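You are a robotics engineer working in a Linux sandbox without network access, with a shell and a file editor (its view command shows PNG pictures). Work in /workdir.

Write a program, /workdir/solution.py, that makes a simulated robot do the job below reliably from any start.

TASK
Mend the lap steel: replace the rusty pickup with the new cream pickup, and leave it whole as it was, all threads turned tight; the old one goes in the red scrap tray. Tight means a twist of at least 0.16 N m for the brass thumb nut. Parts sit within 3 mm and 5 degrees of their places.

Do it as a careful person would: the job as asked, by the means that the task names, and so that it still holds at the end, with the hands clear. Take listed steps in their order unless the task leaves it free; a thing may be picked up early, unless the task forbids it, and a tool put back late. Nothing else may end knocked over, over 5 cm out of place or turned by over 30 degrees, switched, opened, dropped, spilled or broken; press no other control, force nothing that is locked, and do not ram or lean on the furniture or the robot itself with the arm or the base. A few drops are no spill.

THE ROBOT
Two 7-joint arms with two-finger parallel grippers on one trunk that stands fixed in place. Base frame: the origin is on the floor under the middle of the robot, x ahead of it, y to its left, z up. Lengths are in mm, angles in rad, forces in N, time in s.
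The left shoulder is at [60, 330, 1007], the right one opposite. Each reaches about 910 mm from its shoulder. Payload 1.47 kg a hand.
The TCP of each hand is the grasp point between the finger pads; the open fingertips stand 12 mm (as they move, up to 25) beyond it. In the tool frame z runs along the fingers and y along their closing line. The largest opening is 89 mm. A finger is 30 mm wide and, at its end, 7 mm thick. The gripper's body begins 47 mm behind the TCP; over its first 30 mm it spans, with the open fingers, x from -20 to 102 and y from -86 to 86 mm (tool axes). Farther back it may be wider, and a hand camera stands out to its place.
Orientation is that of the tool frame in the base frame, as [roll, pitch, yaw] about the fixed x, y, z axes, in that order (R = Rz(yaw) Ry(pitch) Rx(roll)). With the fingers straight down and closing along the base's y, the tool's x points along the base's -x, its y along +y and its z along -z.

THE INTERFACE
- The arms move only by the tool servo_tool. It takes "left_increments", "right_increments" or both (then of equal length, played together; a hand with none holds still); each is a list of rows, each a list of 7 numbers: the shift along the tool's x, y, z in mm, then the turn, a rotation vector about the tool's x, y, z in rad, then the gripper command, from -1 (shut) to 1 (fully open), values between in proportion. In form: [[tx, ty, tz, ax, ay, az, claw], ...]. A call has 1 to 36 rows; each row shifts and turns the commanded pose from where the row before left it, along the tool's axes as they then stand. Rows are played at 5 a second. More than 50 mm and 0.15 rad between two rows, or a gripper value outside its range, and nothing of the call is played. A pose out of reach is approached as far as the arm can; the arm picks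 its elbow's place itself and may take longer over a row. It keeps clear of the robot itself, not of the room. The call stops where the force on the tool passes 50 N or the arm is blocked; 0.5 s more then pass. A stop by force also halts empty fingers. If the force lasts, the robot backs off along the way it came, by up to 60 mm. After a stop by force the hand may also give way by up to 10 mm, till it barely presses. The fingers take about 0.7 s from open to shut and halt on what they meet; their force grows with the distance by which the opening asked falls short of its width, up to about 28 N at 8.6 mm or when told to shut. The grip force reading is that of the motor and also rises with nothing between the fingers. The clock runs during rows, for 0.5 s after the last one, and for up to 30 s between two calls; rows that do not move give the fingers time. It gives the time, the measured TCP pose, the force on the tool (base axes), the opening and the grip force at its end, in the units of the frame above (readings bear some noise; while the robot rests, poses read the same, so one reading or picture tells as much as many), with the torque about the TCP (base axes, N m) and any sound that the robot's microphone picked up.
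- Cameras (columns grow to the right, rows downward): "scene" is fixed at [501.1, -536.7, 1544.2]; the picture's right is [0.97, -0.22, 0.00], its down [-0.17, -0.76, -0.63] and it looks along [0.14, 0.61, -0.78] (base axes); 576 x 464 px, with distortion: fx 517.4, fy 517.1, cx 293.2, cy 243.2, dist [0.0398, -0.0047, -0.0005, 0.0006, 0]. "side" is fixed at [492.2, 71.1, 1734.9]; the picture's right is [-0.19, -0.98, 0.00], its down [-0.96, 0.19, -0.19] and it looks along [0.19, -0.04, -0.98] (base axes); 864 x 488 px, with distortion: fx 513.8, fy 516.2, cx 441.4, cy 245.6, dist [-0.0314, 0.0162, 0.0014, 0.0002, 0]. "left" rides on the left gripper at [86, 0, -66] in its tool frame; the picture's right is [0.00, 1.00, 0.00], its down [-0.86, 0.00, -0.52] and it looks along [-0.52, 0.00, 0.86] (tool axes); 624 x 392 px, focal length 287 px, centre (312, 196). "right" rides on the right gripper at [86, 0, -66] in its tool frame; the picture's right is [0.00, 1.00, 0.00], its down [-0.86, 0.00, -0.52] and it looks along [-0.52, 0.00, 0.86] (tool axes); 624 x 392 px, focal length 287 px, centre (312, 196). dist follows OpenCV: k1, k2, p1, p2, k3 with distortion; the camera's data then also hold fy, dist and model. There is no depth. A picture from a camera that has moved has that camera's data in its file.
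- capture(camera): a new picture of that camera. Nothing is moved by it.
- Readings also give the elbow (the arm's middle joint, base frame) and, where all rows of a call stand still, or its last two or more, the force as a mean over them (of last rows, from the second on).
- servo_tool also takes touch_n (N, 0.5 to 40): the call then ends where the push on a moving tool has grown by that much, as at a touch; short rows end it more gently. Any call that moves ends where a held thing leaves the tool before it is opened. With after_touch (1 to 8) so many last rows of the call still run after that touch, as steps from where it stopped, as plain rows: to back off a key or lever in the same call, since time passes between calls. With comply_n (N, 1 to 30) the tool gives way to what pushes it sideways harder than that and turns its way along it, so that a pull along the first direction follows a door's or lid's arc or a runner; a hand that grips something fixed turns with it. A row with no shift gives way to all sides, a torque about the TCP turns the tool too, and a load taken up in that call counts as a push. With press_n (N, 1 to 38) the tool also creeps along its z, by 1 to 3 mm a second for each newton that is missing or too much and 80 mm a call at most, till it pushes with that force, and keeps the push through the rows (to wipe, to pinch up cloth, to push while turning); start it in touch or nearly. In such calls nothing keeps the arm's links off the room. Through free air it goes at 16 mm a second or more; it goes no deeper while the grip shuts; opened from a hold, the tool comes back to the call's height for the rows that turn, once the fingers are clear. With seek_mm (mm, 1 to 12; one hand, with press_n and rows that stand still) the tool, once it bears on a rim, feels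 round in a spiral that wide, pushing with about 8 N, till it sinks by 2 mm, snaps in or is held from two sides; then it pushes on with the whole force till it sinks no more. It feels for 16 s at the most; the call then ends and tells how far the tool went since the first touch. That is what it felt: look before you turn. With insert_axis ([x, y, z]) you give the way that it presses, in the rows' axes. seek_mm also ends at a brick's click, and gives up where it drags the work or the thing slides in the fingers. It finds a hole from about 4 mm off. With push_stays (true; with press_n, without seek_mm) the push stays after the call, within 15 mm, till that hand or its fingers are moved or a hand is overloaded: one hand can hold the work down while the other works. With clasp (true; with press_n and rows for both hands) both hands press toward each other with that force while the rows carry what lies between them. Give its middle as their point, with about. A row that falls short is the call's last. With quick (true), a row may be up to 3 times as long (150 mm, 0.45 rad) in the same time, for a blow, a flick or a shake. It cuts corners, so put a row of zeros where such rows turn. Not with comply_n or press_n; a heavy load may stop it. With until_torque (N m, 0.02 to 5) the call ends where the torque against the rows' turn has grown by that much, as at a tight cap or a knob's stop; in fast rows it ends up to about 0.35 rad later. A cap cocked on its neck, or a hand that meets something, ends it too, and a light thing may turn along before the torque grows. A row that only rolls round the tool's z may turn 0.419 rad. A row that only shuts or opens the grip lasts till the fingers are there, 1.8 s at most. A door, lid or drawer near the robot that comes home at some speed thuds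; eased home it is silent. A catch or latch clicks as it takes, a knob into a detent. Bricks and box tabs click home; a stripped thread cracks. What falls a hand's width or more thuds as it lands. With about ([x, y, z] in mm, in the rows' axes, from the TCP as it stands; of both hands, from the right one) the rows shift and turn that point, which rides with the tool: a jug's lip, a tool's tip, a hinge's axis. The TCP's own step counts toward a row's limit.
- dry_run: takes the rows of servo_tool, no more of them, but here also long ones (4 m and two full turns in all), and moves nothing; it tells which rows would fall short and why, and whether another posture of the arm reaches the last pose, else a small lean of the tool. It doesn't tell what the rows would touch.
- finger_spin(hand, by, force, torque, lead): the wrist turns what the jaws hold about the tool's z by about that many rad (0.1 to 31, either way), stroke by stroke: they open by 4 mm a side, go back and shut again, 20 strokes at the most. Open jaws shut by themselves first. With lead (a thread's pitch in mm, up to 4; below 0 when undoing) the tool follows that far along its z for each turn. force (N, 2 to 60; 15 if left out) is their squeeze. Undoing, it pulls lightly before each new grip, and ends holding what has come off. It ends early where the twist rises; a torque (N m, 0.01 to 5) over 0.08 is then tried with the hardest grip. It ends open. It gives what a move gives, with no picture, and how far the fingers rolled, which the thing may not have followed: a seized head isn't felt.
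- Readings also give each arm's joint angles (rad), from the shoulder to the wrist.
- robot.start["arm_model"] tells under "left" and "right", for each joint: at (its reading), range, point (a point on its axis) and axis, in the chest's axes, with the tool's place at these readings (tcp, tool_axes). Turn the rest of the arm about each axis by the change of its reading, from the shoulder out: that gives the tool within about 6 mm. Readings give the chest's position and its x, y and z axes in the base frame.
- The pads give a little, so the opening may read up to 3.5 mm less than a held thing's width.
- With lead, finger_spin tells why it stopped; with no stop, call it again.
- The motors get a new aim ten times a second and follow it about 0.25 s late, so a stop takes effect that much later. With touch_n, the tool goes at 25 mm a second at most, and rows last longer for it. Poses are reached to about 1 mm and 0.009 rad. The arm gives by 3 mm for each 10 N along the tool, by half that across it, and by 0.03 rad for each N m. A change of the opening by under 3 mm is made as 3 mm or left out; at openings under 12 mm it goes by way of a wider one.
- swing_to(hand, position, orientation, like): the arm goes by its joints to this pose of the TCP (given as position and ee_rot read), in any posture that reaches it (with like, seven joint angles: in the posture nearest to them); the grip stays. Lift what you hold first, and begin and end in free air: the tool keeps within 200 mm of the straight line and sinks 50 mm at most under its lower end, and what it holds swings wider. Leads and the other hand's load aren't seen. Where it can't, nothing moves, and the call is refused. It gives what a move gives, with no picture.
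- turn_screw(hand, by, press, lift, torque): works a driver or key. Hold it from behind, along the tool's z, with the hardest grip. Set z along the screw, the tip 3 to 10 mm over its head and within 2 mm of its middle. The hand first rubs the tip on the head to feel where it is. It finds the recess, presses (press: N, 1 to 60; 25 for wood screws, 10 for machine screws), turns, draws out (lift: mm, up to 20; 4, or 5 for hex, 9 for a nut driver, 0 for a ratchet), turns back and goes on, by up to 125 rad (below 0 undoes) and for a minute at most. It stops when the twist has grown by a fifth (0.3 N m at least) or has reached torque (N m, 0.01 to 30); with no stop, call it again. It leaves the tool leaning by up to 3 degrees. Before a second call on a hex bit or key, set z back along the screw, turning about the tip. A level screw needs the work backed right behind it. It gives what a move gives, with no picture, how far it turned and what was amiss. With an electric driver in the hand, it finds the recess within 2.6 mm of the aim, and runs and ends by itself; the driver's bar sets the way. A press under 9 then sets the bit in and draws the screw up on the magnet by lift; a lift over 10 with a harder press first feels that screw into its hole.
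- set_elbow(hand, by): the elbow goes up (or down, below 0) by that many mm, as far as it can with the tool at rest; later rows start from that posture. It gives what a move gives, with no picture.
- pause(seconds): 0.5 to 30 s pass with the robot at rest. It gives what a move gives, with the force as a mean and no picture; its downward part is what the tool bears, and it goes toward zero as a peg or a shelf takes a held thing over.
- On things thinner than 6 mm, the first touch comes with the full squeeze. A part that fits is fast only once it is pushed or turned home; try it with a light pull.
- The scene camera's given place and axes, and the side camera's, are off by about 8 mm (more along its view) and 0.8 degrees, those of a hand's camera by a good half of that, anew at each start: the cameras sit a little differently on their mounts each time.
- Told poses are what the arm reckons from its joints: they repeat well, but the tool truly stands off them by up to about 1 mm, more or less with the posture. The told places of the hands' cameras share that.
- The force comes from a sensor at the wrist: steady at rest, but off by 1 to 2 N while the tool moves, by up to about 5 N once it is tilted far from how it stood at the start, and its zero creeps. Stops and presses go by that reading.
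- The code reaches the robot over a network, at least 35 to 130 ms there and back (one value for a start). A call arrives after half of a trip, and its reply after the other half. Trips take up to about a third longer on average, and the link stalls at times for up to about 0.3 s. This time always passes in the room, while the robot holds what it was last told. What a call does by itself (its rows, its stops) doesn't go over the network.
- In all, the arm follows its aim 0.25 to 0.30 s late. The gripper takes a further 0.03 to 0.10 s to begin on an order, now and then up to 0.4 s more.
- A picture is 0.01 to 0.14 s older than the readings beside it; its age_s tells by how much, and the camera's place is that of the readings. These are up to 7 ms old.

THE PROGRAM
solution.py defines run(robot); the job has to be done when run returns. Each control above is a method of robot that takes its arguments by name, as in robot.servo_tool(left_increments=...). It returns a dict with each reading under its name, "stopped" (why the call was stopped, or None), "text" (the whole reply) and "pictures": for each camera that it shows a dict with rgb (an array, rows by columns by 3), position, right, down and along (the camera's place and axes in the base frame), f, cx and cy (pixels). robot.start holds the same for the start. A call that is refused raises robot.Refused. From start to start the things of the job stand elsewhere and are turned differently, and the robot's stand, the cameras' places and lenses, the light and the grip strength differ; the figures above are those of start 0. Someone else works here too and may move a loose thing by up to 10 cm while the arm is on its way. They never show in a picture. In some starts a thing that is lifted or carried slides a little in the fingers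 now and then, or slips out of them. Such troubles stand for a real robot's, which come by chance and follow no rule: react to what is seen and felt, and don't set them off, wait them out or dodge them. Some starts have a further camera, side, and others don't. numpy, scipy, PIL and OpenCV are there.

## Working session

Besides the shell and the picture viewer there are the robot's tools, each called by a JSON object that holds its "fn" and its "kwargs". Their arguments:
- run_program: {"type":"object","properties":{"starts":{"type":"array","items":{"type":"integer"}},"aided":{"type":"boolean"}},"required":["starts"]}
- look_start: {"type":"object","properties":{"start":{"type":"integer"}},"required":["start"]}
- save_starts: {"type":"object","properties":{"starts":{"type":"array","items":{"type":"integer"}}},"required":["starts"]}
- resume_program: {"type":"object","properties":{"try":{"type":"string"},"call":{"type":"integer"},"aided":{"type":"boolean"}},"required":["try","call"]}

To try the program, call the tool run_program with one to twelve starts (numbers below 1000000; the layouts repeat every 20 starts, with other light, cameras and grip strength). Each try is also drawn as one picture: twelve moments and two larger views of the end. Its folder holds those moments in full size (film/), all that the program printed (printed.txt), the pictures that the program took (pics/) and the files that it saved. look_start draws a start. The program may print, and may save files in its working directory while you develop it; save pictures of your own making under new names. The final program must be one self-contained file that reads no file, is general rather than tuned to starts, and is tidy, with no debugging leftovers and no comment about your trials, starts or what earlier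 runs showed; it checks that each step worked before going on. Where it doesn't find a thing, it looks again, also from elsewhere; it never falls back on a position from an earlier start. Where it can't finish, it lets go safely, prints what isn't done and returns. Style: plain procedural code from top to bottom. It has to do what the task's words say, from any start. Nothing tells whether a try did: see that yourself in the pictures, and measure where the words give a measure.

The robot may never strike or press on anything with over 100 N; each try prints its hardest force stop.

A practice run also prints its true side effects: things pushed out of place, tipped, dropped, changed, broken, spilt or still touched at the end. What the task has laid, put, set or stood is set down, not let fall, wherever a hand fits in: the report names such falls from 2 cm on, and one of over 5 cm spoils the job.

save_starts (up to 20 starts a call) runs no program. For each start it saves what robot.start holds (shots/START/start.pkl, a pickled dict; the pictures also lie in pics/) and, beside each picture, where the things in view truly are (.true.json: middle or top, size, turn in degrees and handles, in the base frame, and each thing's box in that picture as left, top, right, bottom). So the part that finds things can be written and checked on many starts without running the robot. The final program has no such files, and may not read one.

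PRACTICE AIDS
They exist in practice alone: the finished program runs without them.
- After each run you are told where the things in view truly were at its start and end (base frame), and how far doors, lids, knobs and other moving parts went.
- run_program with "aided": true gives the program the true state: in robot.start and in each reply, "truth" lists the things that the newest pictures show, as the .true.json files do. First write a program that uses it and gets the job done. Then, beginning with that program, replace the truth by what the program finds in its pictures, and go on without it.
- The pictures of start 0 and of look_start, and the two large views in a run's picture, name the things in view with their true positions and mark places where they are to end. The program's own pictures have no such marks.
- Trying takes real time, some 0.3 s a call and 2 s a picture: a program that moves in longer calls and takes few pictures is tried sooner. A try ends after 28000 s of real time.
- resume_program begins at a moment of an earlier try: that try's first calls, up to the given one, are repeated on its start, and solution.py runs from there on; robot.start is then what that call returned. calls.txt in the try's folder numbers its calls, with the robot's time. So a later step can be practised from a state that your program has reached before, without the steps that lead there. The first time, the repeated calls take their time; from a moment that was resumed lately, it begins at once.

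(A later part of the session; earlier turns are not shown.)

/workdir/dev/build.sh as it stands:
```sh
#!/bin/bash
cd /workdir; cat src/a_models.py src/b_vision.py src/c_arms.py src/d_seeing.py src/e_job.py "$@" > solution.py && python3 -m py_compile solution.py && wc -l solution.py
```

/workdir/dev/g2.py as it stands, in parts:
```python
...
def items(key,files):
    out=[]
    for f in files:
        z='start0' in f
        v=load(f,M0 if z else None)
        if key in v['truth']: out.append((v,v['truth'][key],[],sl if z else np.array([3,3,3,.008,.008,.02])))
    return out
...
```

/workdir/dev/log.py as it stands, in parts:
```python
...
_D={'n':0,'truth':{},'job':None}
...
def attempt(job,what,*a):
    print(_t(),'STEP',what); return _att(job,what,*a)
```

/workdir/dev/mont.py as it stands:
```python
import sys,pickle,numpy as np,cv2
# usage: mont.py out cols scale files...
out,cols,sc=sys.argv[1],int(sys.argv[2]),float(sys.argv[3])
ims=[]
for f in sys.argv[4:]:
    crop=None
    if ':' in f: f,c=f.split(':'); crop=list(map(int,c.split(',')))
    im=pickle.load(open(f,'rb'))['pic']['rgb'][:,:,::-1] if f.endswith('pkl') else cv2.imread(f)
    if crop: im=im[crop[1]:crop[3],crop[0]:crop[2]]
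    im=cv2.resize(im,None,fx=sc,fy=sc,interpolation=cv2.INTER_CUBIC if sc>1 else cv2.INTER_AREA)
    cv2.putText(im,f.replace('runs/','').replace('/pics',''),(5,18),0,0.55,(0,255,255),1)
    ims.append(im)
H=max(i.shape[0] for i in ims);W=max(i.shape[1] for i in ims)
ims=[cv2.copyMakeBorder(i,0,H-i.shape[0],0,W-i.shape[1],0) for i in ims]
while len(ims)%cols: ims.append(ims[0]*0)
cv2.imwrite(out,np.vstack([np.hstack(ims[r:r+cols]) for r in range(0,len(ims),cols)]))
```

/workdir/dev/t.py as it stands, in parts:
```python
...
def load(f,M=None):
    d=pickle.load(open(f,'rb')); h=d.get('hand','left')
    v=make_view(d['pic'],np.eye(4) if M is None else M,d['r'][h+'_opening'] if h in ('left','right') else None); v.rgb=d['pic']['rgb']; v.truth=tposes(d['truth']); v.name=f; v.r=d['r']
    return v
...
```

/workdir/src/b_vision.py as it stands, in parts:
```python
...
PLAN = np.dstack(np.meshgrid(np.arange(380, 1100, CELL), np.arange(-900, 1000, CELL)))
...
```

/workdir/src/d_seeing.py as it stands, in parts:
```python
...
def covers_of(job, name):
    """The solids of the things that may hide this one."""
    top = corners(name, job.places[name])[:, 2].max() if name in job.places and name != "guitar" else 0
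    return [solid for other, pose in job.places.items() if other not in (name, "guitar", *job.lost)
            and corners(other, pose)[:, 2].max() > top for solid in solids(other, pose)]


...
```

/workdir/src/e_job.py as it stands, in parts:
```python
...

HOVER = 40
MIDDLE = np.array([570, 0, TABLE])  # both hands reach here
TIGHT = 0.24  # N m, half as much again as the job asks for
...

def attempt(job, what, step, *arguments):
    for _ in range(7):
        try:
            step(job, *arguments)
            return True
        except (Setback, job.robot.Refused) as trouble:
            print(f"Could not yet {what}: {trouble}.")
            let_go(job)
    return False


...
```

```bash
cd /workdir; head -120 runs/015_start0/printed.txt | cut -c1-220
```

```text
    0 STEP find the guitar
   19 LOOK 1 right look_at
       fit tray [ 591.2 -199.4  740.    -0.     0.    89.9] moved 5.1 sup 1.00 merit 121 marks -1.00 col 0.83 | true [595.0, -200.0, 740.0] -90.0 0
   23 LOOK 2 right look_at
       fit tray [ 594.3 -203.9  734.7   -0.3    0.6   89.8] moved 7.7 sup 0.89 merit 211 marks -1.00 col 0.89 | true [595.0, -200.0, 740.0] -90.0 0
   28 LOOK 3 right look_at
       fit tray [ 591.4 -199.3  737.2    0.3    0.2   90. ] moved 2.8 sup 1.00 merit 236 marks -1.00 col 0.85 | true [595.0, -200.0, 740.0] -90.0 0
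   34 LOOK 4 right look_at
       fit tray [ 593.7 -196.7  737.8   -0.     0.1   90. ] moved 4.2 sup 0.99 merit 256 marks -1.00 col 0.89 | true [595.0, -200.0, 740.0] -90.0 0
   34 MOUNT [ 0.4 -1.  -4.4] [2.3 2.  0. ] tray [ 594.4 -199.9  739.9    0.    -0.    89.9] cost 14
   42 LOOK 5 left look_at
       fit guitar [736.3 202.2 782.1  -0.1  -0.    0.2] moved 2.8 sup 0.95 merit 552 marks 0.92 col 0.53 
   45 LOOK 6 left look_at
       fit guitar [731.6 200.2 782.2   0.    0.1   0.2] moved 5.1 sup 0.95 merit 558 marks 0.90 col 0.66 
   49 LOOK 7 left look_at
       fit guitar [735.2 202.6 781.8  -0.2   0.    0.2] moved 1.2 sup 0.97 merit 664 marks 0.94 col 0.72 
   52 LOOK 8 left look_at
       fit guitar [738.1 200.9 781.7  -0.4   0.    0.2] moved 2.3 sup 0.97 merit 445 marks 0.87 col 0.77 
   52 MOUNT [ 3.6 -1.2 -0.5] [-3.2 -2.3  2.7] guitar [735.  199.6 782.1  -0.    0.    0. ] cost 16
   52 STEP take the nut off
   55 LOOK 9 left approach
       fit guitar [735.3 199.7 782.1  -0.   -0.1  -0. ] moved 0.3 sup 0.99 merit 512 marks 0.98 col 0.67 
  123 SPIN {'by': -31, 'lead': -1} [ 671.   199.9  836.3 -179.3   -0.3  168. ] -15.708 op 35.5 None
  123 LOOK 10 left centre_on_nut
       fit guitar [735.  199.7 781.7   0.1   0.    0.1] moved 0.5 sup 0.90 merit 504 marks 0.87 col 0.87 
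       fit nut [671.3 199.6 786.   -0.1   0.    0.1] moved 0.5 sup 0.91 merit 80 marks -1.00 col 0.86 | true [671.0, 200.0, 786.0] 89.0 0
  198 SPIN {'by': -31, 'lead': -1} [ 671.2  200.2  837.8 -179.8   -0.1  167.9] -15.708 op 35.5 None
  198 LOOK 11 left centre_on_nut
       fit guitar [735.3 200.  781.6   0.2   0.1   0.1] moved 0.4 sup 0.91 merit 505 marks 0.86 col 0.87 
       fit nut [671.5 199.9 788.3  -0.    0.2   0.1] moved 0.2 sup 0.97 merit 87 marks -1.00 col 0.86 | true [671.0, 200.0, 789.0] -91.0 0
  244 SPIN {'by': -31, 'lead': -1} [ 670.6  200.9  844.  -179.5    0.1  158. ] -9.25 op 23.5 it has come off its thread and is still held
  252 LOOK 12 left hover_over
       fit nut [606.2 356.7 771.7  -0.2   0.6   2.9] moved 1.1 sup 0.81 merit 40 marks -1.00 col 0.77 | true [607.0, 357.0, 772.0] -76.0 1
       fit nut [605.4 356.6 771.   -0.3   0.7   2.9] moved 2.0 sup 0.88 merit 46 marks -1.00 col 0.78 | true [607.0, 357.0, 772.0] -76.0 1
  257 lower left [609.3 356.9 789.1] F [0.1 0.  0.2] Mz 0.01 op 23.5 27.4 j7 -0.0 stopped in row 12 (left hand): the force on the tool changed 
  257 LOWER nut gap -0.4 aside [ 0.7 -0.1]
  259 set_jaws left [609.2 356.9 789.1] F [ 0.1 -0.1  0.2] Mz 0.0 op 38.4 0.1 j7 -0.0  
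  260 LOOK 13 left release
       fit nut [608.9 357.1 739.4   0.1  -0.2   3.1] moved 0.3 sup 0.92 merit 55 marks -1.00 col 0.78 | true [610.0, 357.0, 740.0] -76.0 0
  260 STEP take the hand rest off
  265 LOOK 14 left approach
       fit guitar [734.8 199.9 781.9   0.    0.    0. ] moved 0.6 sup 0.95 merit 672 marks 0.93 col 0.72 
  270 set_jaws left [734.6 200.  815.5] F [ 0.2  0.1 -0.1] Mz 0.0 op 35.5 27.9 j7 0.2  
  276 LOOK 15 left hover_over
       fit hand rest [732.1 414.1 772.6  -0.   -1.1  -0.5] moved 0.3 sup 0.96 merit 187 marks 0.65 col 0.83 | true [732.0, 414.0, 771.0] -91.0 1
       fit hand rest [732.2 414.2 772.7   0.1  -1.2  -0.5] moved 0.2 sup 0.91 merit 182 marks 0.65 col 0.83 | true [732.0, 414.0, 771.0] -91.0 1
  281 lower left [731.7 414.6 774. ] F [-0.1  0.  -0.1] Mz 0.0 op 35.5 27.6 j7 -0.1 stopped in row 12 (left hand): the force on the tool changed 
  281 LOWER hand rest gap 0.8 aside [0.3 0.4]
  283 set_jaws left [731.6 414.6 774. ] F [0.1 0.  0. ] Mz 0.01 op 50.9 0.1 j7 -0.1  
  285 LOOK 16 left release
       fit hand rest [731.4 414.5 740.5  -0.1  -0.3   0.1] moved 0.3 sup 0.98 merit 224 marks 0.87 col 0.84 | true [732.0, 415.0, 740.0] -90.0 0
  285 STEP put the old pickup in the tray
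  290 LOOK 17 left approach
       fit guitar [734.8 200.  782.4  -0.   -0.    0. ] moved 0.5 sup 0.96 merit 704 marks 0.96 col 0.73 
  296 set_jaws left [734.5 200.  808.5] F [-0.3  0.1  0.2] Mz 0.0 op 24.0 27.7 j7 0.2  
  301 LOOK 18 left hover_over
       fit old pickup [577.3  87.  771.7  -0.    0.4  -0.4] moved 0.8 sup 0.97 merit 129 marks 0.96 col 0.91 | true [578.0, 87.0, 772.0] -90.0 0
       fit old pickup [576.7  87.1 771.1   0.    0.6  -0.4] moved 1.5 sup 0.96 merit 128 marks 0.96 col 0.92 | true [578.0, 87.0, 772.0] -90.0 0
  307 lower left [579.3  86.8 776.5] F [-0.4  0.   0.5] Mz 0.01 op 24.0 28.1 j7 0.5 stopped in row 12 (left hand): the force on the tool changed 
  307 LOWER old pickup gap -0.7 aside [ 1.1 -0.3]
  308 set_jaws left [578.   87.1 776.5] F [0.  0.1 0.2] Mz 0.0 op 39.1 0.1 j7 0.5  
  310 LOOK 19 left release
       fit old pickup [578.9  86.4 738.7  -0.1  -0.2   0.4] moved 0.7 sup 0.91 merit 145 marks 0.96 col 0.90 | true [580.0, 87.0, 740.0] -90.0 0
  321 LOOK 20 right approach
       fit old pickup [578.   87.4 738.5  -0.1  -0.2   0.3] moved 1.4 sup 0.96 merit 151 marks 0.98 col 0.90 | true [580.0, 87.0, 740.0] -90.0 0
  325 set_jaws right [577.5  88.3 775.8] F [ 0.3 -0.7  1.6] Mz -0.02 op 24.0 28.3 j7 0.6  
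  332 LOOK 21 right hover_over
       fit old pickup [ 593.6 -198.   774.8    0.     0.4   89.9] moved 1.6 sup 0.99 merit 133 marks 1.00 col 0.90 | true [595.0, -197.0, 776.0] 0.0 0
       fit old pickup [ 593.6 -198.2  774.6   -0.     0.6   89.9] moved 1.6 sup 0.99 merit 132 marks 1.00 col 0.90 | true [595.0, -197.0, 776.0] 0.0 0
       fit tray [ 593.5 -200.   740.7    0.     0.    89.9] moved 1.2 sup 0.94 merit 176 marks -1.00 col 0.83 | true [595.0, -200.0, 740.0] -90.0 0
  338 lower right [ 594.5 -201.2  780. ] F [-0.4 -0.6  0.1] Mz 0.0 op 24.0 27.8 j7 -1.4 stopped in row 13 (right hand): the force on the tool change 
  338 LOWER old pickup gap -2.0 aside [0.5 0.4]
  339 set_jaws right [ 594.5 -201.2  780. ] F [-0.3 -0.6 -0.1] Mz 0.0 op 39.1 0.1 j7 -1.4  
  341 LOOK 22 right release
       fit tray [ 593.6 -199.9  740.8    0.     0.1   89.9] moved 0.1 sup 0.81 merit 163 marks -1.00 col 0.72 | true [595.0, -200.0, 740.0] -90.0 0
       NO  old pickup [ 594.  -199.5  742.8    0.     0.1   90. ] moved 0.0 sup 0.00 merit 0 marks -1.00 col -1.00 | true [595.0, -199.0, 744.0] 0.0 0
       NO  old pickup [ 709.7 -153.6  731.7   -0.     0.    92.4] moved 19.1 sup 0.26 merit -23 marks 0.00 col -1.00 | true [595.0, -199.0, 744.0] 0.0 0
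       NO  old pickup [ 703.7 -143.6  763.3  180.     0.    92.5] moved 6.2 sup 0.31 merit -4 marks -1.00 col -1.00 | true [595.0, -199.0, 744.0] 0.0 0
       NO  old pickup [ 695.7 -156.   747.1   90.     0.    92.3] moved 18.6 sup 0.31 merit -5 marks -1.00 col -1.00 | true [595.0, -199.0, 744.0] 0.0 0
Could not yet put the old pickup in the tray: the old pickup is not where it was.
  344 set_jaws right [ 594.2 -201.4  819.6] F [-0.4 -0.9 -0.2] Mz -0.02 op 52.3 0.1 j7 -1.4  
  350 LOOK 23 right look_at
  354 LOOK 24 right look_at
       NO  old pickup [687.1 -56.5 756.   90.    0.   93.9] moved 10.7 sup 0.40 merit 10 marks -1.00 col -1.00 | true [595.0, -199.0, 744.0] 0.0 0
       NO  old pickup [700.8 -65.9 741.9  -0.   -0.   90.2] moved 24.1 sup 0.31 merit -4 marks 0.00 col -1.00 | true [595.0, -199.0, 744.0] 0.0 0
       NO  old pickup [ 698.5  -43.4  765.4 -180.    -0.    94.1] moved 3.0 sup 0.47 merit 19 marks -1.00 col -1.00 | true [595.0, -199.0, 744.0] 0.0 0
  360 LOOK 25 scene lookouts
  365 LOOK 26 left look_at
       NO  old pickup [665.  317.2 740.   -0.    0.   24.1] moved 30.5 sup 0.10 merit -41 marks 0.00 col -1.00 | true [595.0, -199.0, 744.0] 0.0 0
       NO  old pickup [671.  292.6 763.5 180.    0.   26.4] moved 5.6 sup 0.20 merit -15 marks -1.00 col -1.00 | true [595.0, -199.0, 744.0] 0.0 0
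       NO  old pickup [666.5 303.8 752.6  90.    0.   24.1] moved 6.2 sup 0.15 merit -21 marks -1.00 col -1.00 | true [595.0, -199.0, 744.0] 0.0 0
  365 LOOK 27 side lookouts
  375 LOOK 28 right look_at
       NO  old pickup [ 732.7 -455.2  752.5   90.    -0.    -0.5] moved 6.5 sup 0.30 merit -4 marks -1.00 col -1.00 | true [595.0, -199.0, 744.0] 0.0 0
       NO  old pickup [ 701.9 -464.6  740.     0.    -0.    -2. ] moved 26.2 sup 0.17 merit -29 marks 0.10 col -1.00 | true [595.0, -199.0, 744.0] 0.0 0
       NO  old pickup [ 732.5 -465.2  763.  -180.    -0.    -0.5] moved 5.6 sup 0.28 merit -6 marks -1.00 col -1.00 | true [595.0, -199.0, 744.0] 0.0 0
  384 LOOK 29 left look_at
  388 LOOK 30 left look_at
       NO  old pickup [764.6 294.4 752.4  90.    0.  176.8] moved 16.8 sup 0.26 merit -9 marks -1.00 col -1.00 | true [595.0, -199.0, 744.0] 0.0 0
       NO  old pickup [765.1 330.6 740.2   0.   -0.  176.4] moved 32.0 sup 0.15 merit -36 marks 0.02 col -1.00 | true [595.0, -199.0, 744.0] 0.0 0
       NO  old pickup [ 746.5  305.4  762.9 -180.     0.   177.4] moved 3.5 sup 0.30 merit -4 marks -1.00 col -1.00 | true [595.0, -199.0, 744.0] 0.0 0
  392 LOOK 31 left look_at
  396 LOOK 32 left look_at
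       NO  old pickup [735.8 306.1 746.6   0.   -0.  179.8] moved 29.1 sup 0.41 merit 15 marks 0.00 col -1.00 | true [595.0, -199.0, 744.0] 0.0 0
       NO  old pickup [ 765.9  306.5  765.  -180.    -0.   176.2] moved 4.6 sup 0.24 merit -11 marks -1.00 col -1.00 | true [595.0, -199.0, 744.0] 0.0 0
       NO  old pickup [653.6 307.5 752.4  90.   -0.   25.8] moved 0.6 sup 0.13 merit -31 marks 0.10 col -1.00 | true [595.0, -199.0, 744.0] 0.0 0
  405 LOOK 33 right look_at
  409 LOOK 34 right look_at
       NO  old pickup [ 733.7 -455.   751.5   90.    -0.    -1.3] moved 7.2 sup 0.29 merit -6 marks -1.00 col -1.00 | true [595.0, -199.0, 744.0] 0.0 0
       NO  old pickup [ 702.4 -460.2  741.     0.    -0.   -10.2] moved 25.7 sup 0.18 merit -28 marks 0.07 col -1.00 | true [595.0, -199.0, 744.0] 0.0 0
       NO  old pickup [ 733.4 -464.9  761.8  180.    -0.    -1.3] moved 6.2 sup 0.32 merit -2 marks -1.00 col -1.00 | true [595.0, -199.0, 744.0] 0.0 0
  413 LOOK 35 right look_at
  416 LOOK 36 right look_at
       NO  old pickup [ 734.2 -456.6  752.4   90.    -0.     0.3] moved 8.6 sup 0.27 merit -8 marks -1.00 col -1.00 | true [595.0, -199.0, 744.0] 0.0 0
       NO  old pickup [ 703.8 -466.   740.6   -0.    -0.    -2.8] moved 24.6 sup 0.19 merit -27 marks 0.02 col -1.00 | true [595.0, -199.0, 744.0] 0.0 0
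       NO  old pickup [ 734.5 -466.6  763.2 -180.    -0.     0.6] moved 8.0 sup 0.26 merit -9 marks -1.00 col -1.00 | true [595.0, -199.0, 744.0] 0.0 0
Could not yet put the old pickup in the tray: the old pickup is nowhere to be seen.
  421 LOOK 37 right look_at
  425 LOOK 38 right look_at
       NO  old pickup [687.1 -51.8 756.2  90.    0.   93.9] moved 9.3 sup 0.40 merit 10 marks -1.00 col -1.00 | true [595.0, -199.0, 744.0] 0.0 0
```

```bash
cd /workdir && R=runs/015_start0; python3 dev/mont.py v/m1.png 3 0.85 $R/p010.pkl $R/p012.pkl $R/p015.pkl $R/p021.pkl $R/p022.pkl $R/p023.pkl; grep -n "" $R/calls.txt | sed -n '95,125p' | cut -c1-200
```

```text
95:95 332.1 s capture
96:96 333.1 s servo_tool
97:97 334.3 s servo_tool
98:98 337.6 s servo_tool
99:99 339.4 s servo_tool
100:100 341.0 s servo_tool
101:101 341.0 s capture
102:102 344.4 s servo_tool
103:103 346.0 s servo_tool
104:104 346.8 s servo_tool
105:105 350.0 s servo_tool
106:106 350.1 s capture
107:107 353.8 s servo_tool
108:108 353.9 s capture
109:109 356.8 s servo_tool
110:110 360.5 s servo_tool
111:111 360.5 s capture
112:112 364.9 s servo_tool
113:113 364.9 s capture
114:114 366.4 s capture
115:115 369.4 s servo_tool
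116:116 372.2 s servo_tool
117:117 375.2 s servo_tool
118:118 375.3 s capture
119:119 378.1 s servo_tool
120:120 381.0 s servo_tool
121:121 384.2 s servo_tool
122:122 384.3 s capture
123:123 388.3 s servo_tool
124:124 388.3 s capture
125:125 392.0 s servo_tool
```

View /workdir/v/m1.png

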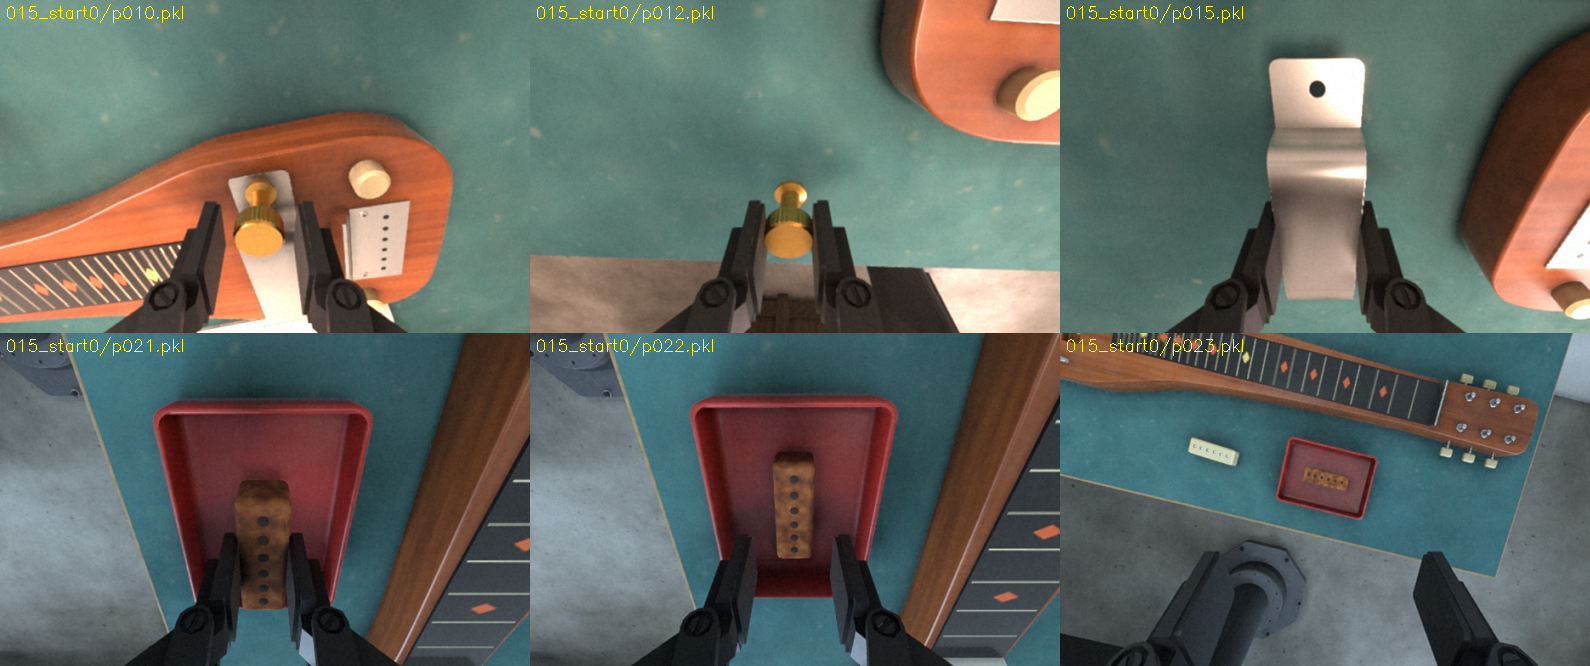

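```bash
cd /workdir && python3 - <<'EOF'
p='src/d_seeing.py'; s=open(p).read()
s=s.replace('if other not in (name, "guitar", *job.lost)','if other not in (name, "guitar", "tray", *job.lost)')
open(p,'w').write(s)
EOF
cat > dev/mkresume.py <<'EOF'
# usage: mkresume.py pNNN.pkl first_step  -> dev/_resume.py
import sys,pickle,base64,zlib
d=pickle.load(open(sys.argv[1],'rb'))
st={k:d[k] for k in('places','arms','seated','lost','worker','bare')}
blob=base64.b64encode(zlib.compress(pickle.dumps(st))).decode()
open('/workdir/dev/_resume.py','w').write(f'''
import base64 as _b64, zlib as _zl
def begin(robot):
    st=_pk.loads(_zl.decompress(_b64.b64decode("{blob}")))
    job=SimpleNamespace(robot=robot,reading=robot.pause(seconds=0.5),arms={{h:SimpleNamespace(**a) for h,a in st['arms'].items()}},worker=st['worker'],places=st['places'],lost=st['lost'],seated=st['seated'],bare=np.unpackbits(st['bare'])[:PLAN[...,0].size].reshape(PLAN.shape[:2])>0)
    for k,v in globals().get('_EXTRA',{{}}).items(): setattr(job,k,v)
    _D['job']=job; return job
STEPS=STEPS[{sys.argv[2]}:]
''')
EOF
python3 dev/mkresume.py runs/015_start0/p022.pkl 3; sed -i 's/for _ in range(7):\n        try/XX/' src/e_job.py; cat >> dev/log.py <<'EOF'
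TRIES=3
EOF
python3 - <<'EOF'
p='/workdir/src/e_job.py'; s=open(p).read()
s=s.replace("def attempt(job, what, step, *arguments):\n    for _ in range(7):","def attempt(job, what, step, *arguments):\n    for _ in range(TRIES):")
s=s.replace("HOVER = 40\n","TRIES = 7\nHOVER = 40\n")
open(p,'w').write(s)
EOF
dev/build.sh dev/log.py dev/_resume.py
```

```text
1145 solution.py
```

{"fn": "resume_program", "kwargs": {"try": "015_start0", "call": 101, "aided": true}}

```text
start 0: the program ran to its end; ended at 601 s after 76 calls; force stops 0; side effects: none; picture: runs/016_start0/film.png
truly, at the start (base frame, mm): new cream pickup middle [594.0, -16.0, 751.0], turned 176.0 degrees; chrome hand rest middle [735.0, 200.0, 794.0], turned -90.0 degrees; brass thumb nut middle [671.0, 200.0, 803.0], turned -90.0 degrees; rusty pickup middle [735.0, 200.0, 783.0], turned -90.0 degrees; scrap top [595.0, -200.0, 744.0], turned -90.0 degrees; red scrap tray middle [595.0, -200.0, 755.0], turned -90.0 degrees; lap steel guitar middle [735.0, -82.0, 768.0], turned -90.0 degrees
truly, at the end (base frame, mm): new cream pickup middle [735.0, 201.0, 783.0], turned -90.0 degrees; chrome hand rest middle [736.0, 200.0, 794.0], turned -90.0 degrees; brass thumb nut middle [672.0, 201.0, 803.0], turned -117.0 degrees; rusty pickup middle [595.0, -199.0, 755.0], turned 0.0 degrees; scrap top [595.0, -200.0, 744.0], turned -90.0 degrees; red scrap tray middle [595.0, -200.0, 755.0], turned -90.0 degrees
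   fit guitar [736.1 200.5 781.6   0.2  -0.1  -0. ] moved 0.7 sup 0.87 merit 442 marks 0.81 col 0.88 
       fit nut [672.3 200.3 786.2  -0.1  -0.1  -0. ] moved 0.9 sup 0.95 merit 83 marks -1.00 col 0.85 | true [672.0, 200.0, 787.0] 158.0 0
  554 SPIN {'by': 31, 'lead': 1, 'torque': 0.24} [ 671.7  200.8  833.4 -179.5    0.4  175.8] 15.708 op 35.5 None
  554 LOOK 11 left centre_on_nut
       fit guitar [736.3 200.6 781.6   0.2  -0.   -0. ] moved 0.2 sup 0.87 merit 440 marks 0.79 col 0.88 
       fit nut [672.6 200.5 783.7  -0.   -0.1  -0. ] moved 0.4 sup 0.95 merit 84 marks -1.00 col 0.86 | true [672.0, 200.0, 784.0] -22.0 0
  577 SPIN {'by': 31, 'lead': 1, 'torque': 0.24} [ 671.9  201.3  832.7  180.     0.  -103.6] 1.449 op 35.5 the twist at the wrist rose to the torque asked for
  577 LOOK 12 left centre_on_nut
       fit guitar [735.7 201.2 781.7  -0.1   0.   -0. ] moved 0.8 sup 0.94 merit 366 marks 0.99 col 0.87 
       fit nut [671.7 201.3 783.7   0.2  -0.1  -0. ] moved 0.1 sup 0.87 merit 77 marks -1.00 col 0.86 | true [672.0, 201.0, 784.0] -115.0 0
  580 set_jaws left [671.8 201.3 833.6] F [-1.8  0.2  1.2] Mz 0.02 op 23.5 28.1 j7 -1.5  
  582 holds_twist left [671.8 201.3 833.6] F [ 1.5 -0.8  0.1] Mz 0.18 op 23.5 27.9 j7 -1.5  
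  583 holds_twist left [671.8 201.3 833.6] F [-0.5  0.1  0.4] Mz 0.17 op 23.5 27.3 j7 -1.5  
  584 holds_twist left [671.8 201.3 833.6] F [-2.   0.6  1.6] Mz 0.22 op 23.5 28.2 j7 -1.5  
  586 holds_twist left [671.8 201.3 833.6] F [-0.3 -0.1  0.1] Mz 0.19 op 23.5 27.7 j7 -1.5  
  587 holds_twist left [671.9 201.4 833.6] F [0.2 0.  0.5] Mz 0.19 op 23.5 27.9 j7 -1.5  
  589 holds_twist left [671.9 201.4 833.6] F [ 1.8 -0.7 -0.1] Mz 0.2 op 23.5 28.2 j7 -1.5  
  590 holds_twist left [671.9 201.4 833.6] F [ 1.2 -0.5  0.1] Mz 0.24 op 23.5 28.0 j7 -1.5  
  592 set_jaws left [671.9 201.4 833.6] F [-0.1  0.1  0.2] Mz -0.01 op 38.9 0.0 j7 -1.6  
  597 LOOK 13 left look_at
       fit guitar [735.7 200.6 782.1  -0.2   0.    0. ] moved 0.7 sup 0.98 merit 599 marks 0.95 col 0.67 
       fit nut [671.5 200.3 784.4  -0.2   0.6   0. ] moved 0.4 sup 0.75 merit 36 marks -1.00 col 0.76 | true [672.0, 201.0, 784.0] -117.0 0
       fit guitar [735.7 200.7 782.2  -0.3   0.    0. ] moved 0.1 sup 0.98 merit 599 marks 0.95 col 0.68 
       fit hand rest [735.8 200.  782.   -0.1  -0.2   0.1] moved 0.6 sup 0.97 merit 199 marks 0.85 col 0.70 | true [736.0, 200.0, 782.0] -90.0 0
The lap steel is mended.
  597 STEP clear the hands
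  601 STEP clear the hands
```

```bash
cd /workdir; head -60 runs/016_start0/printed.txt | cut -c1-220; ls runs/016_start0 runs/016_start0/film
```

```text
  342 STEP put the old pickup in the tray
  342 STEP fit the new pickup
  352 LOOK 1 left approach
       fit new pickup [594.1 -15.8 739.7   0.    0.   86.3] moved 2.1 sup 1.00 merit 169 marks 1.00 col 0.71 | true [594.0, -16.0, 740.0] 176.0 0
  357 set_jaws left [593.2 -16.  775.4] F [-0.1  0.2  0.9] Mz 0.01 op 24.0 28.1 j7 -1.0  
  363 LOOK 2 left hover_over
       fit new pickup [734.1 199.1 804.2  -0.2  -0.2   0.2] moved 0.6 sup 0.95 merit 124 marks 0.90 col 0.92 | true [734.0, 199.0, 804.0] -90.0 0
       fit new pickup [734.4 199.  804.7  -0.2  -0.4   0.2] moved 1.0 sup 0.94 merit 125 marks 0.88 col 0.91 | true [734.0, 199.0, 804.0] -90.0 0
       fit guitar [734.8 200.  782.    0.   -0.    0. ] moved 0.4 sup 0.96 merit 693 marks 0.93 col 0.70 
  368 lower left [734.9 200.8 807.9] F [-0.2 -0.1  0.5] Mz 0.0 op 24.0 27.8 j7 0.1 stopped in row 11 (left hand): the force on the tool changed 
  368 LOWER new pickup gap -0.0 aside [-0.3  0.5]
  370 set_jaws left [734.9 200.8 807.9] F [-0.2  0.   0.4] Mz 0.0 op 39.1 0.1 j7 0.1  
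  371 LOOK 3 left release
       fit guitar [734.8 200.2 782.2   0.   -0.    0. ] moved 0.2 sup 0.97 merit 707 marks 0.96 col 0.74 
       fit new pickup [735.6 200.8 772.7  -0.1  -0.6  -0.1] moved 1.1 sup 0.89 merit 139 marks 0.93 col 0.87 | true [735.0, 201.0, 772.0] -90.0 0
  371 STEP put the hand rest back
  376 LOOK 4 left approach
       fit hand rest [731.2 414.4 740.3  -0.1  -0.3   0.1] moved 0.3 sup 0.97 merit 219 marks 0.87 col 0.82 | true [732.0, 415.0, 740.0] -90.0 0
  381 set_jaws left [731.3 413.9 773.2] F [-0.9 -0.1  1.9] Mz 0.0 op 35.5 28.2 j7 -0.2  
  386 LOOK 5 left hover_over
       fit hand rest [735.2 198.9 814.3  -0.2  -0.    0.1] moved 0.1 sup 0.94 merit 182 marks 0.58 col 0.72 | true [736.0, 199.0, 813.0] -90.0 1
       fit hand rest [735.2 198.9 814.4  -0.2  -0.1   0. ] moved 0.1 sup 0.94 merit 181 marks 0.58 col 0.72 | true [736.0, 199.0, 813.0] -90.0 1
       fit guitar [735.  199.8 782.1  -0.    0.    0.1] moved 0.5 sup 0.97 merit 691 marks 0.94 col 0.72 
  392 lower left [735.5 199.8 816.1] F [-1.   0.3  0.1] Mz -0.02 op 35.5 27.9 j7 0.1 stopped in row 11 (left hand): the force on the tool changed 
  392 LOWER hand rest gap 1.0 aside [ 0.3 -0.1]
  393 set_jaws left [735.7 199.7 816.2] F [-0.2  0.   0.3] Mz 0.0 op 50.9 0.1 j7 0.1  
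  395 LOOK 6 left release
       fit guitar [734.8 200.  782.2  -0.    0.    0.1] moved 0.3 sup 0.96 merit 686 marks 0.93 col 0.69 
       fit hand rest [735.  199.6 782.4  -0.1  -0.6   0.2] moved 0.5 sup 0.96 merit 212 marks 0.60 col 0.77 | true [736.0, 200.0, 782.0] -90.0 0
  395 STEP screw the nut tight
  399 LOOK 7 left approach
       fit nut [608.9 356.8 739.2   0.1  -0.2   3.3] moved 0.3 sup 0.86 merit 49 marks -1.00 col 0.77 | true [610.0, 357.0, 740.0] -76.0 0
  404 set_jaws left [608.6 356.7 788.6] F [-0.2  0.3  0.3] Mz 0.0 op 23.5 27.7 j7 -0.1  
  409 LOOK 8 left hover_over
       fit nut [671.9 199.9 821.8   0.1   0.2 -11.7] moved 0.2 sup 0.86 merit 46 marks -1.00 col 0.82 | true [673.0, 200.0, 822.0] -90.0 0
       fit nut [671.8 199.9 821.7   0.    0.2 -11.7] moved 0.2 sup 0.84 merit 44 marks -1.00 col 0.82 | true [673.0, 200.0, 822.0] -90.0 0
       fit guitar [735.  199.7 782.1  -0.   -0.1  -0. ] moved 0.4 sup 0.99 merit 518 marks 0.98 col 0.63 
  414 lower left [670.7 200.3 838.4] F [-0.5  0.2  0.5] Mz 0.0 op 23.5 28.7 j7 -0.1 stopped in row 11 (left hand): the force on the tool changed 
  414 LOWER nut gap -1.2 aside [-0.2  0.7]
  430 SPIN {'by': 3, 'lead': 1, 'torque': 0.24} [ 671.6  200.2  838.  -179.6    0.   -63.9] 3.002 op 35.5 None
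  430 LOOK 9 left centre_on_nut
       fit guitar [735.5 200.2 781.7   0.   -0.2  -0.3] moved 0.8 sup 1.00 merit 374 marks 1.00 col 0.76 
       fit nut [671.3 200.4 789.1  -0.1   0.5  -0.3] moved 1.2 sup 0.92 merit 81 marks -1.00 col 0.83 | true [672.0, 200.0, 789.0] 98.0 0
  493 SPIN {'by': 31, 'lead': 1, 'torque': 0.24} [ 671.9  200.6  836.6 -179.2    0.   175.9] 17.802 op 35.5 None
  493 LOOK 10 left centre_on_nut
       fit guitar [736.1 200.5 781.6   0.2  -0.1  -0. ] moved 0.7 sup 0.87 merit 442 marks 0.81 col 0.88 
       fit nut [672.3 200.3 786.2  -0.1  -0.1  -0. ] moved 0.9 sup 0.95 merit 83 marks -1.00 col 0.85 | true [672.0, 200.0, 787.0] 158.0 0
  554 SPIN {'by': 31, 'lead': 1, 'torque': 0.24} [ 671.7  200.8  833.4 -179.5    0.4  175.8] 15.708 op 35.5 None
  554 LOOK 11 left centre_on_nut
       fit guitar [736.3 200.6 781.6   0.2  -0.   -0. ] moved 0.2 sup 0.87 merit 440 marks 0.79 col 0.88 
       fit nut [672.6 200.5 783.7  -0.   -0.1  -0. ] moved 0.4 sup 0.95 merit 84 marks -1.00 col 0.86 | true [672.0, 200.0, 784.0] -22.0 0
  577 SPIN {'by': 31, 'lead': 1, 'torque': 0.24} [ 671.9  201.3  832.7  180.     0.  -103.6] 1.449 op 35.5 the twist at the wrist rose to the torque asked for
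  577 LOOK 12 left centre_on_nut
       fit guitar [735.7 201.2 781.7  -0.1   0.   -0. ] moved 0.8 sup 0.94 merit 366 marks 0.99 col 0.87 
       fit nut [671.7 201.3 783.7   0.2  -0.1  -0. ] moved 0.1 sup 0.87 merit 77 marks -1.00 col 0.86 | true [672.0, 201.0, 784.0] -115.0 0
  580 set_jaws left [671.8 201.3 833.6] F [-1.8  0.2  1.2] Mz 0.02 op 23.5 28.1 j7 -1.5  
  582 holds_twist left [671.8 201.3 833.6] F [ 1.5 -0.8  0.1] Mz 0.18 op 23.5 27.9 j7 -1.5  
  583 holds_twist left [671.8 201.3 833.6] F [-0.5  0.1  0.4] Mz 0.17 op 23.5 27.3 j7 -1.5  
  584 holds_twist left [671.8 201.3 833.6] F [-2.   0.6  1.6] Mz 0.22 op 23.5 28.2 j7 -1.5  
  586 holds_twist left [671.8 201.3 833.6] F [-0.3 -0.1  0.1] Mz 0.19 op 23.5 27.7 j7 -1.5  
runs/016_start0:
calls.txt
film
film.png
p001.pkl
p002.pkl
p003.pkl
p004.pkl
p005.pkl
p006.pkl
p007.pkl
p008.pkl
p009.pkl
p010.pkl
p011.pkl
p012.pkl
p013.pkl
pics
printed.txt
solution.py

runs/016_start0/film:
00_0s.png
01_19s.png
02_38s.png
03_52s.png
04_123s.png
05_244s.png
06_286s.png
07_320s.png
08_357s.png
09_396s.png
10_554s.png
11_601s.png
```

View /workdir/runs/016_start0/film.png

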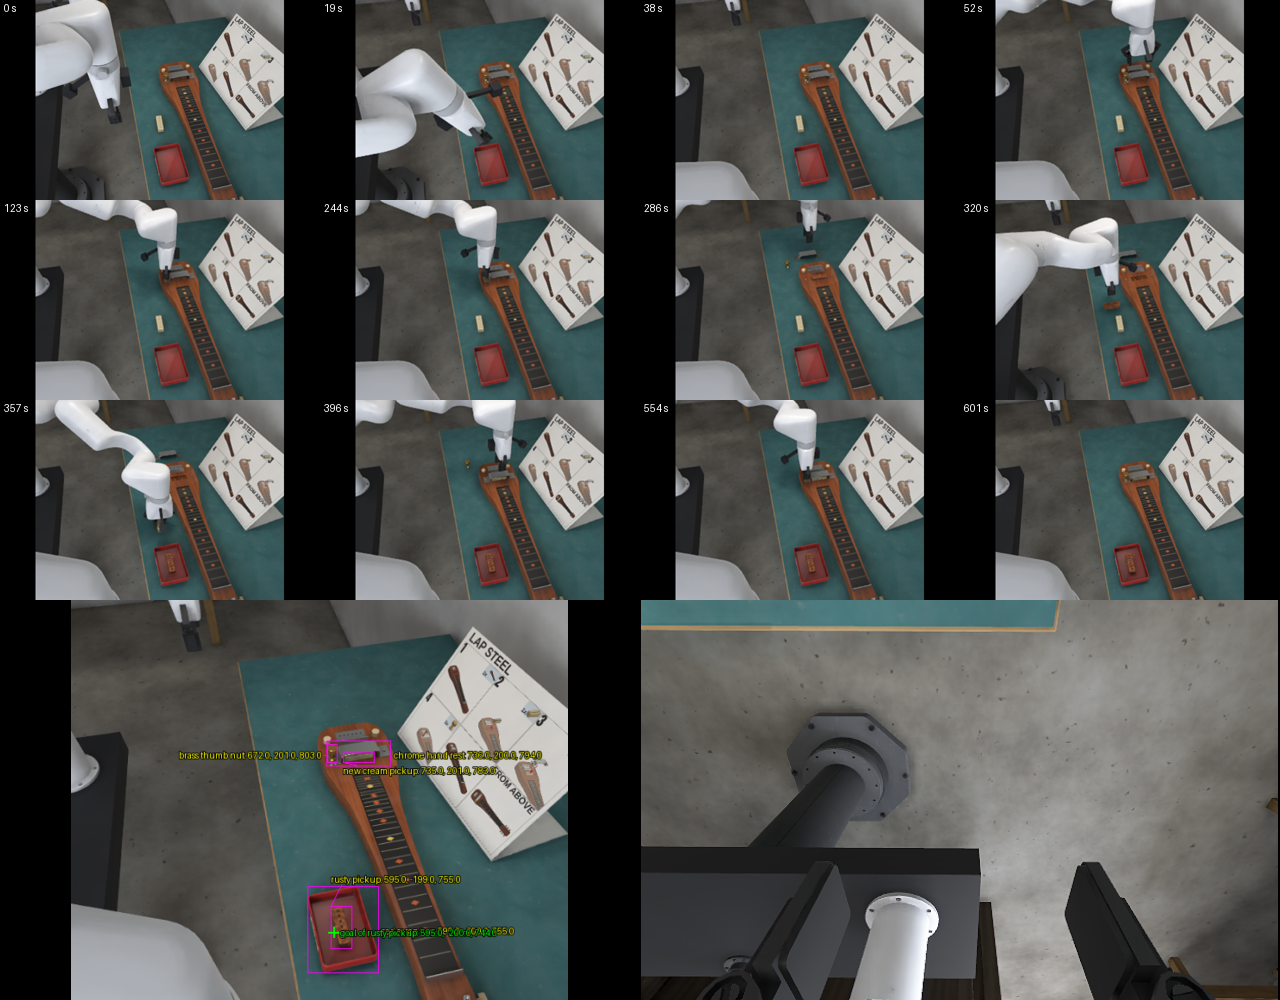

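```bash
cd /workdir && dev/build.sh dev/log.py
```

```text
1137 solution.py
```

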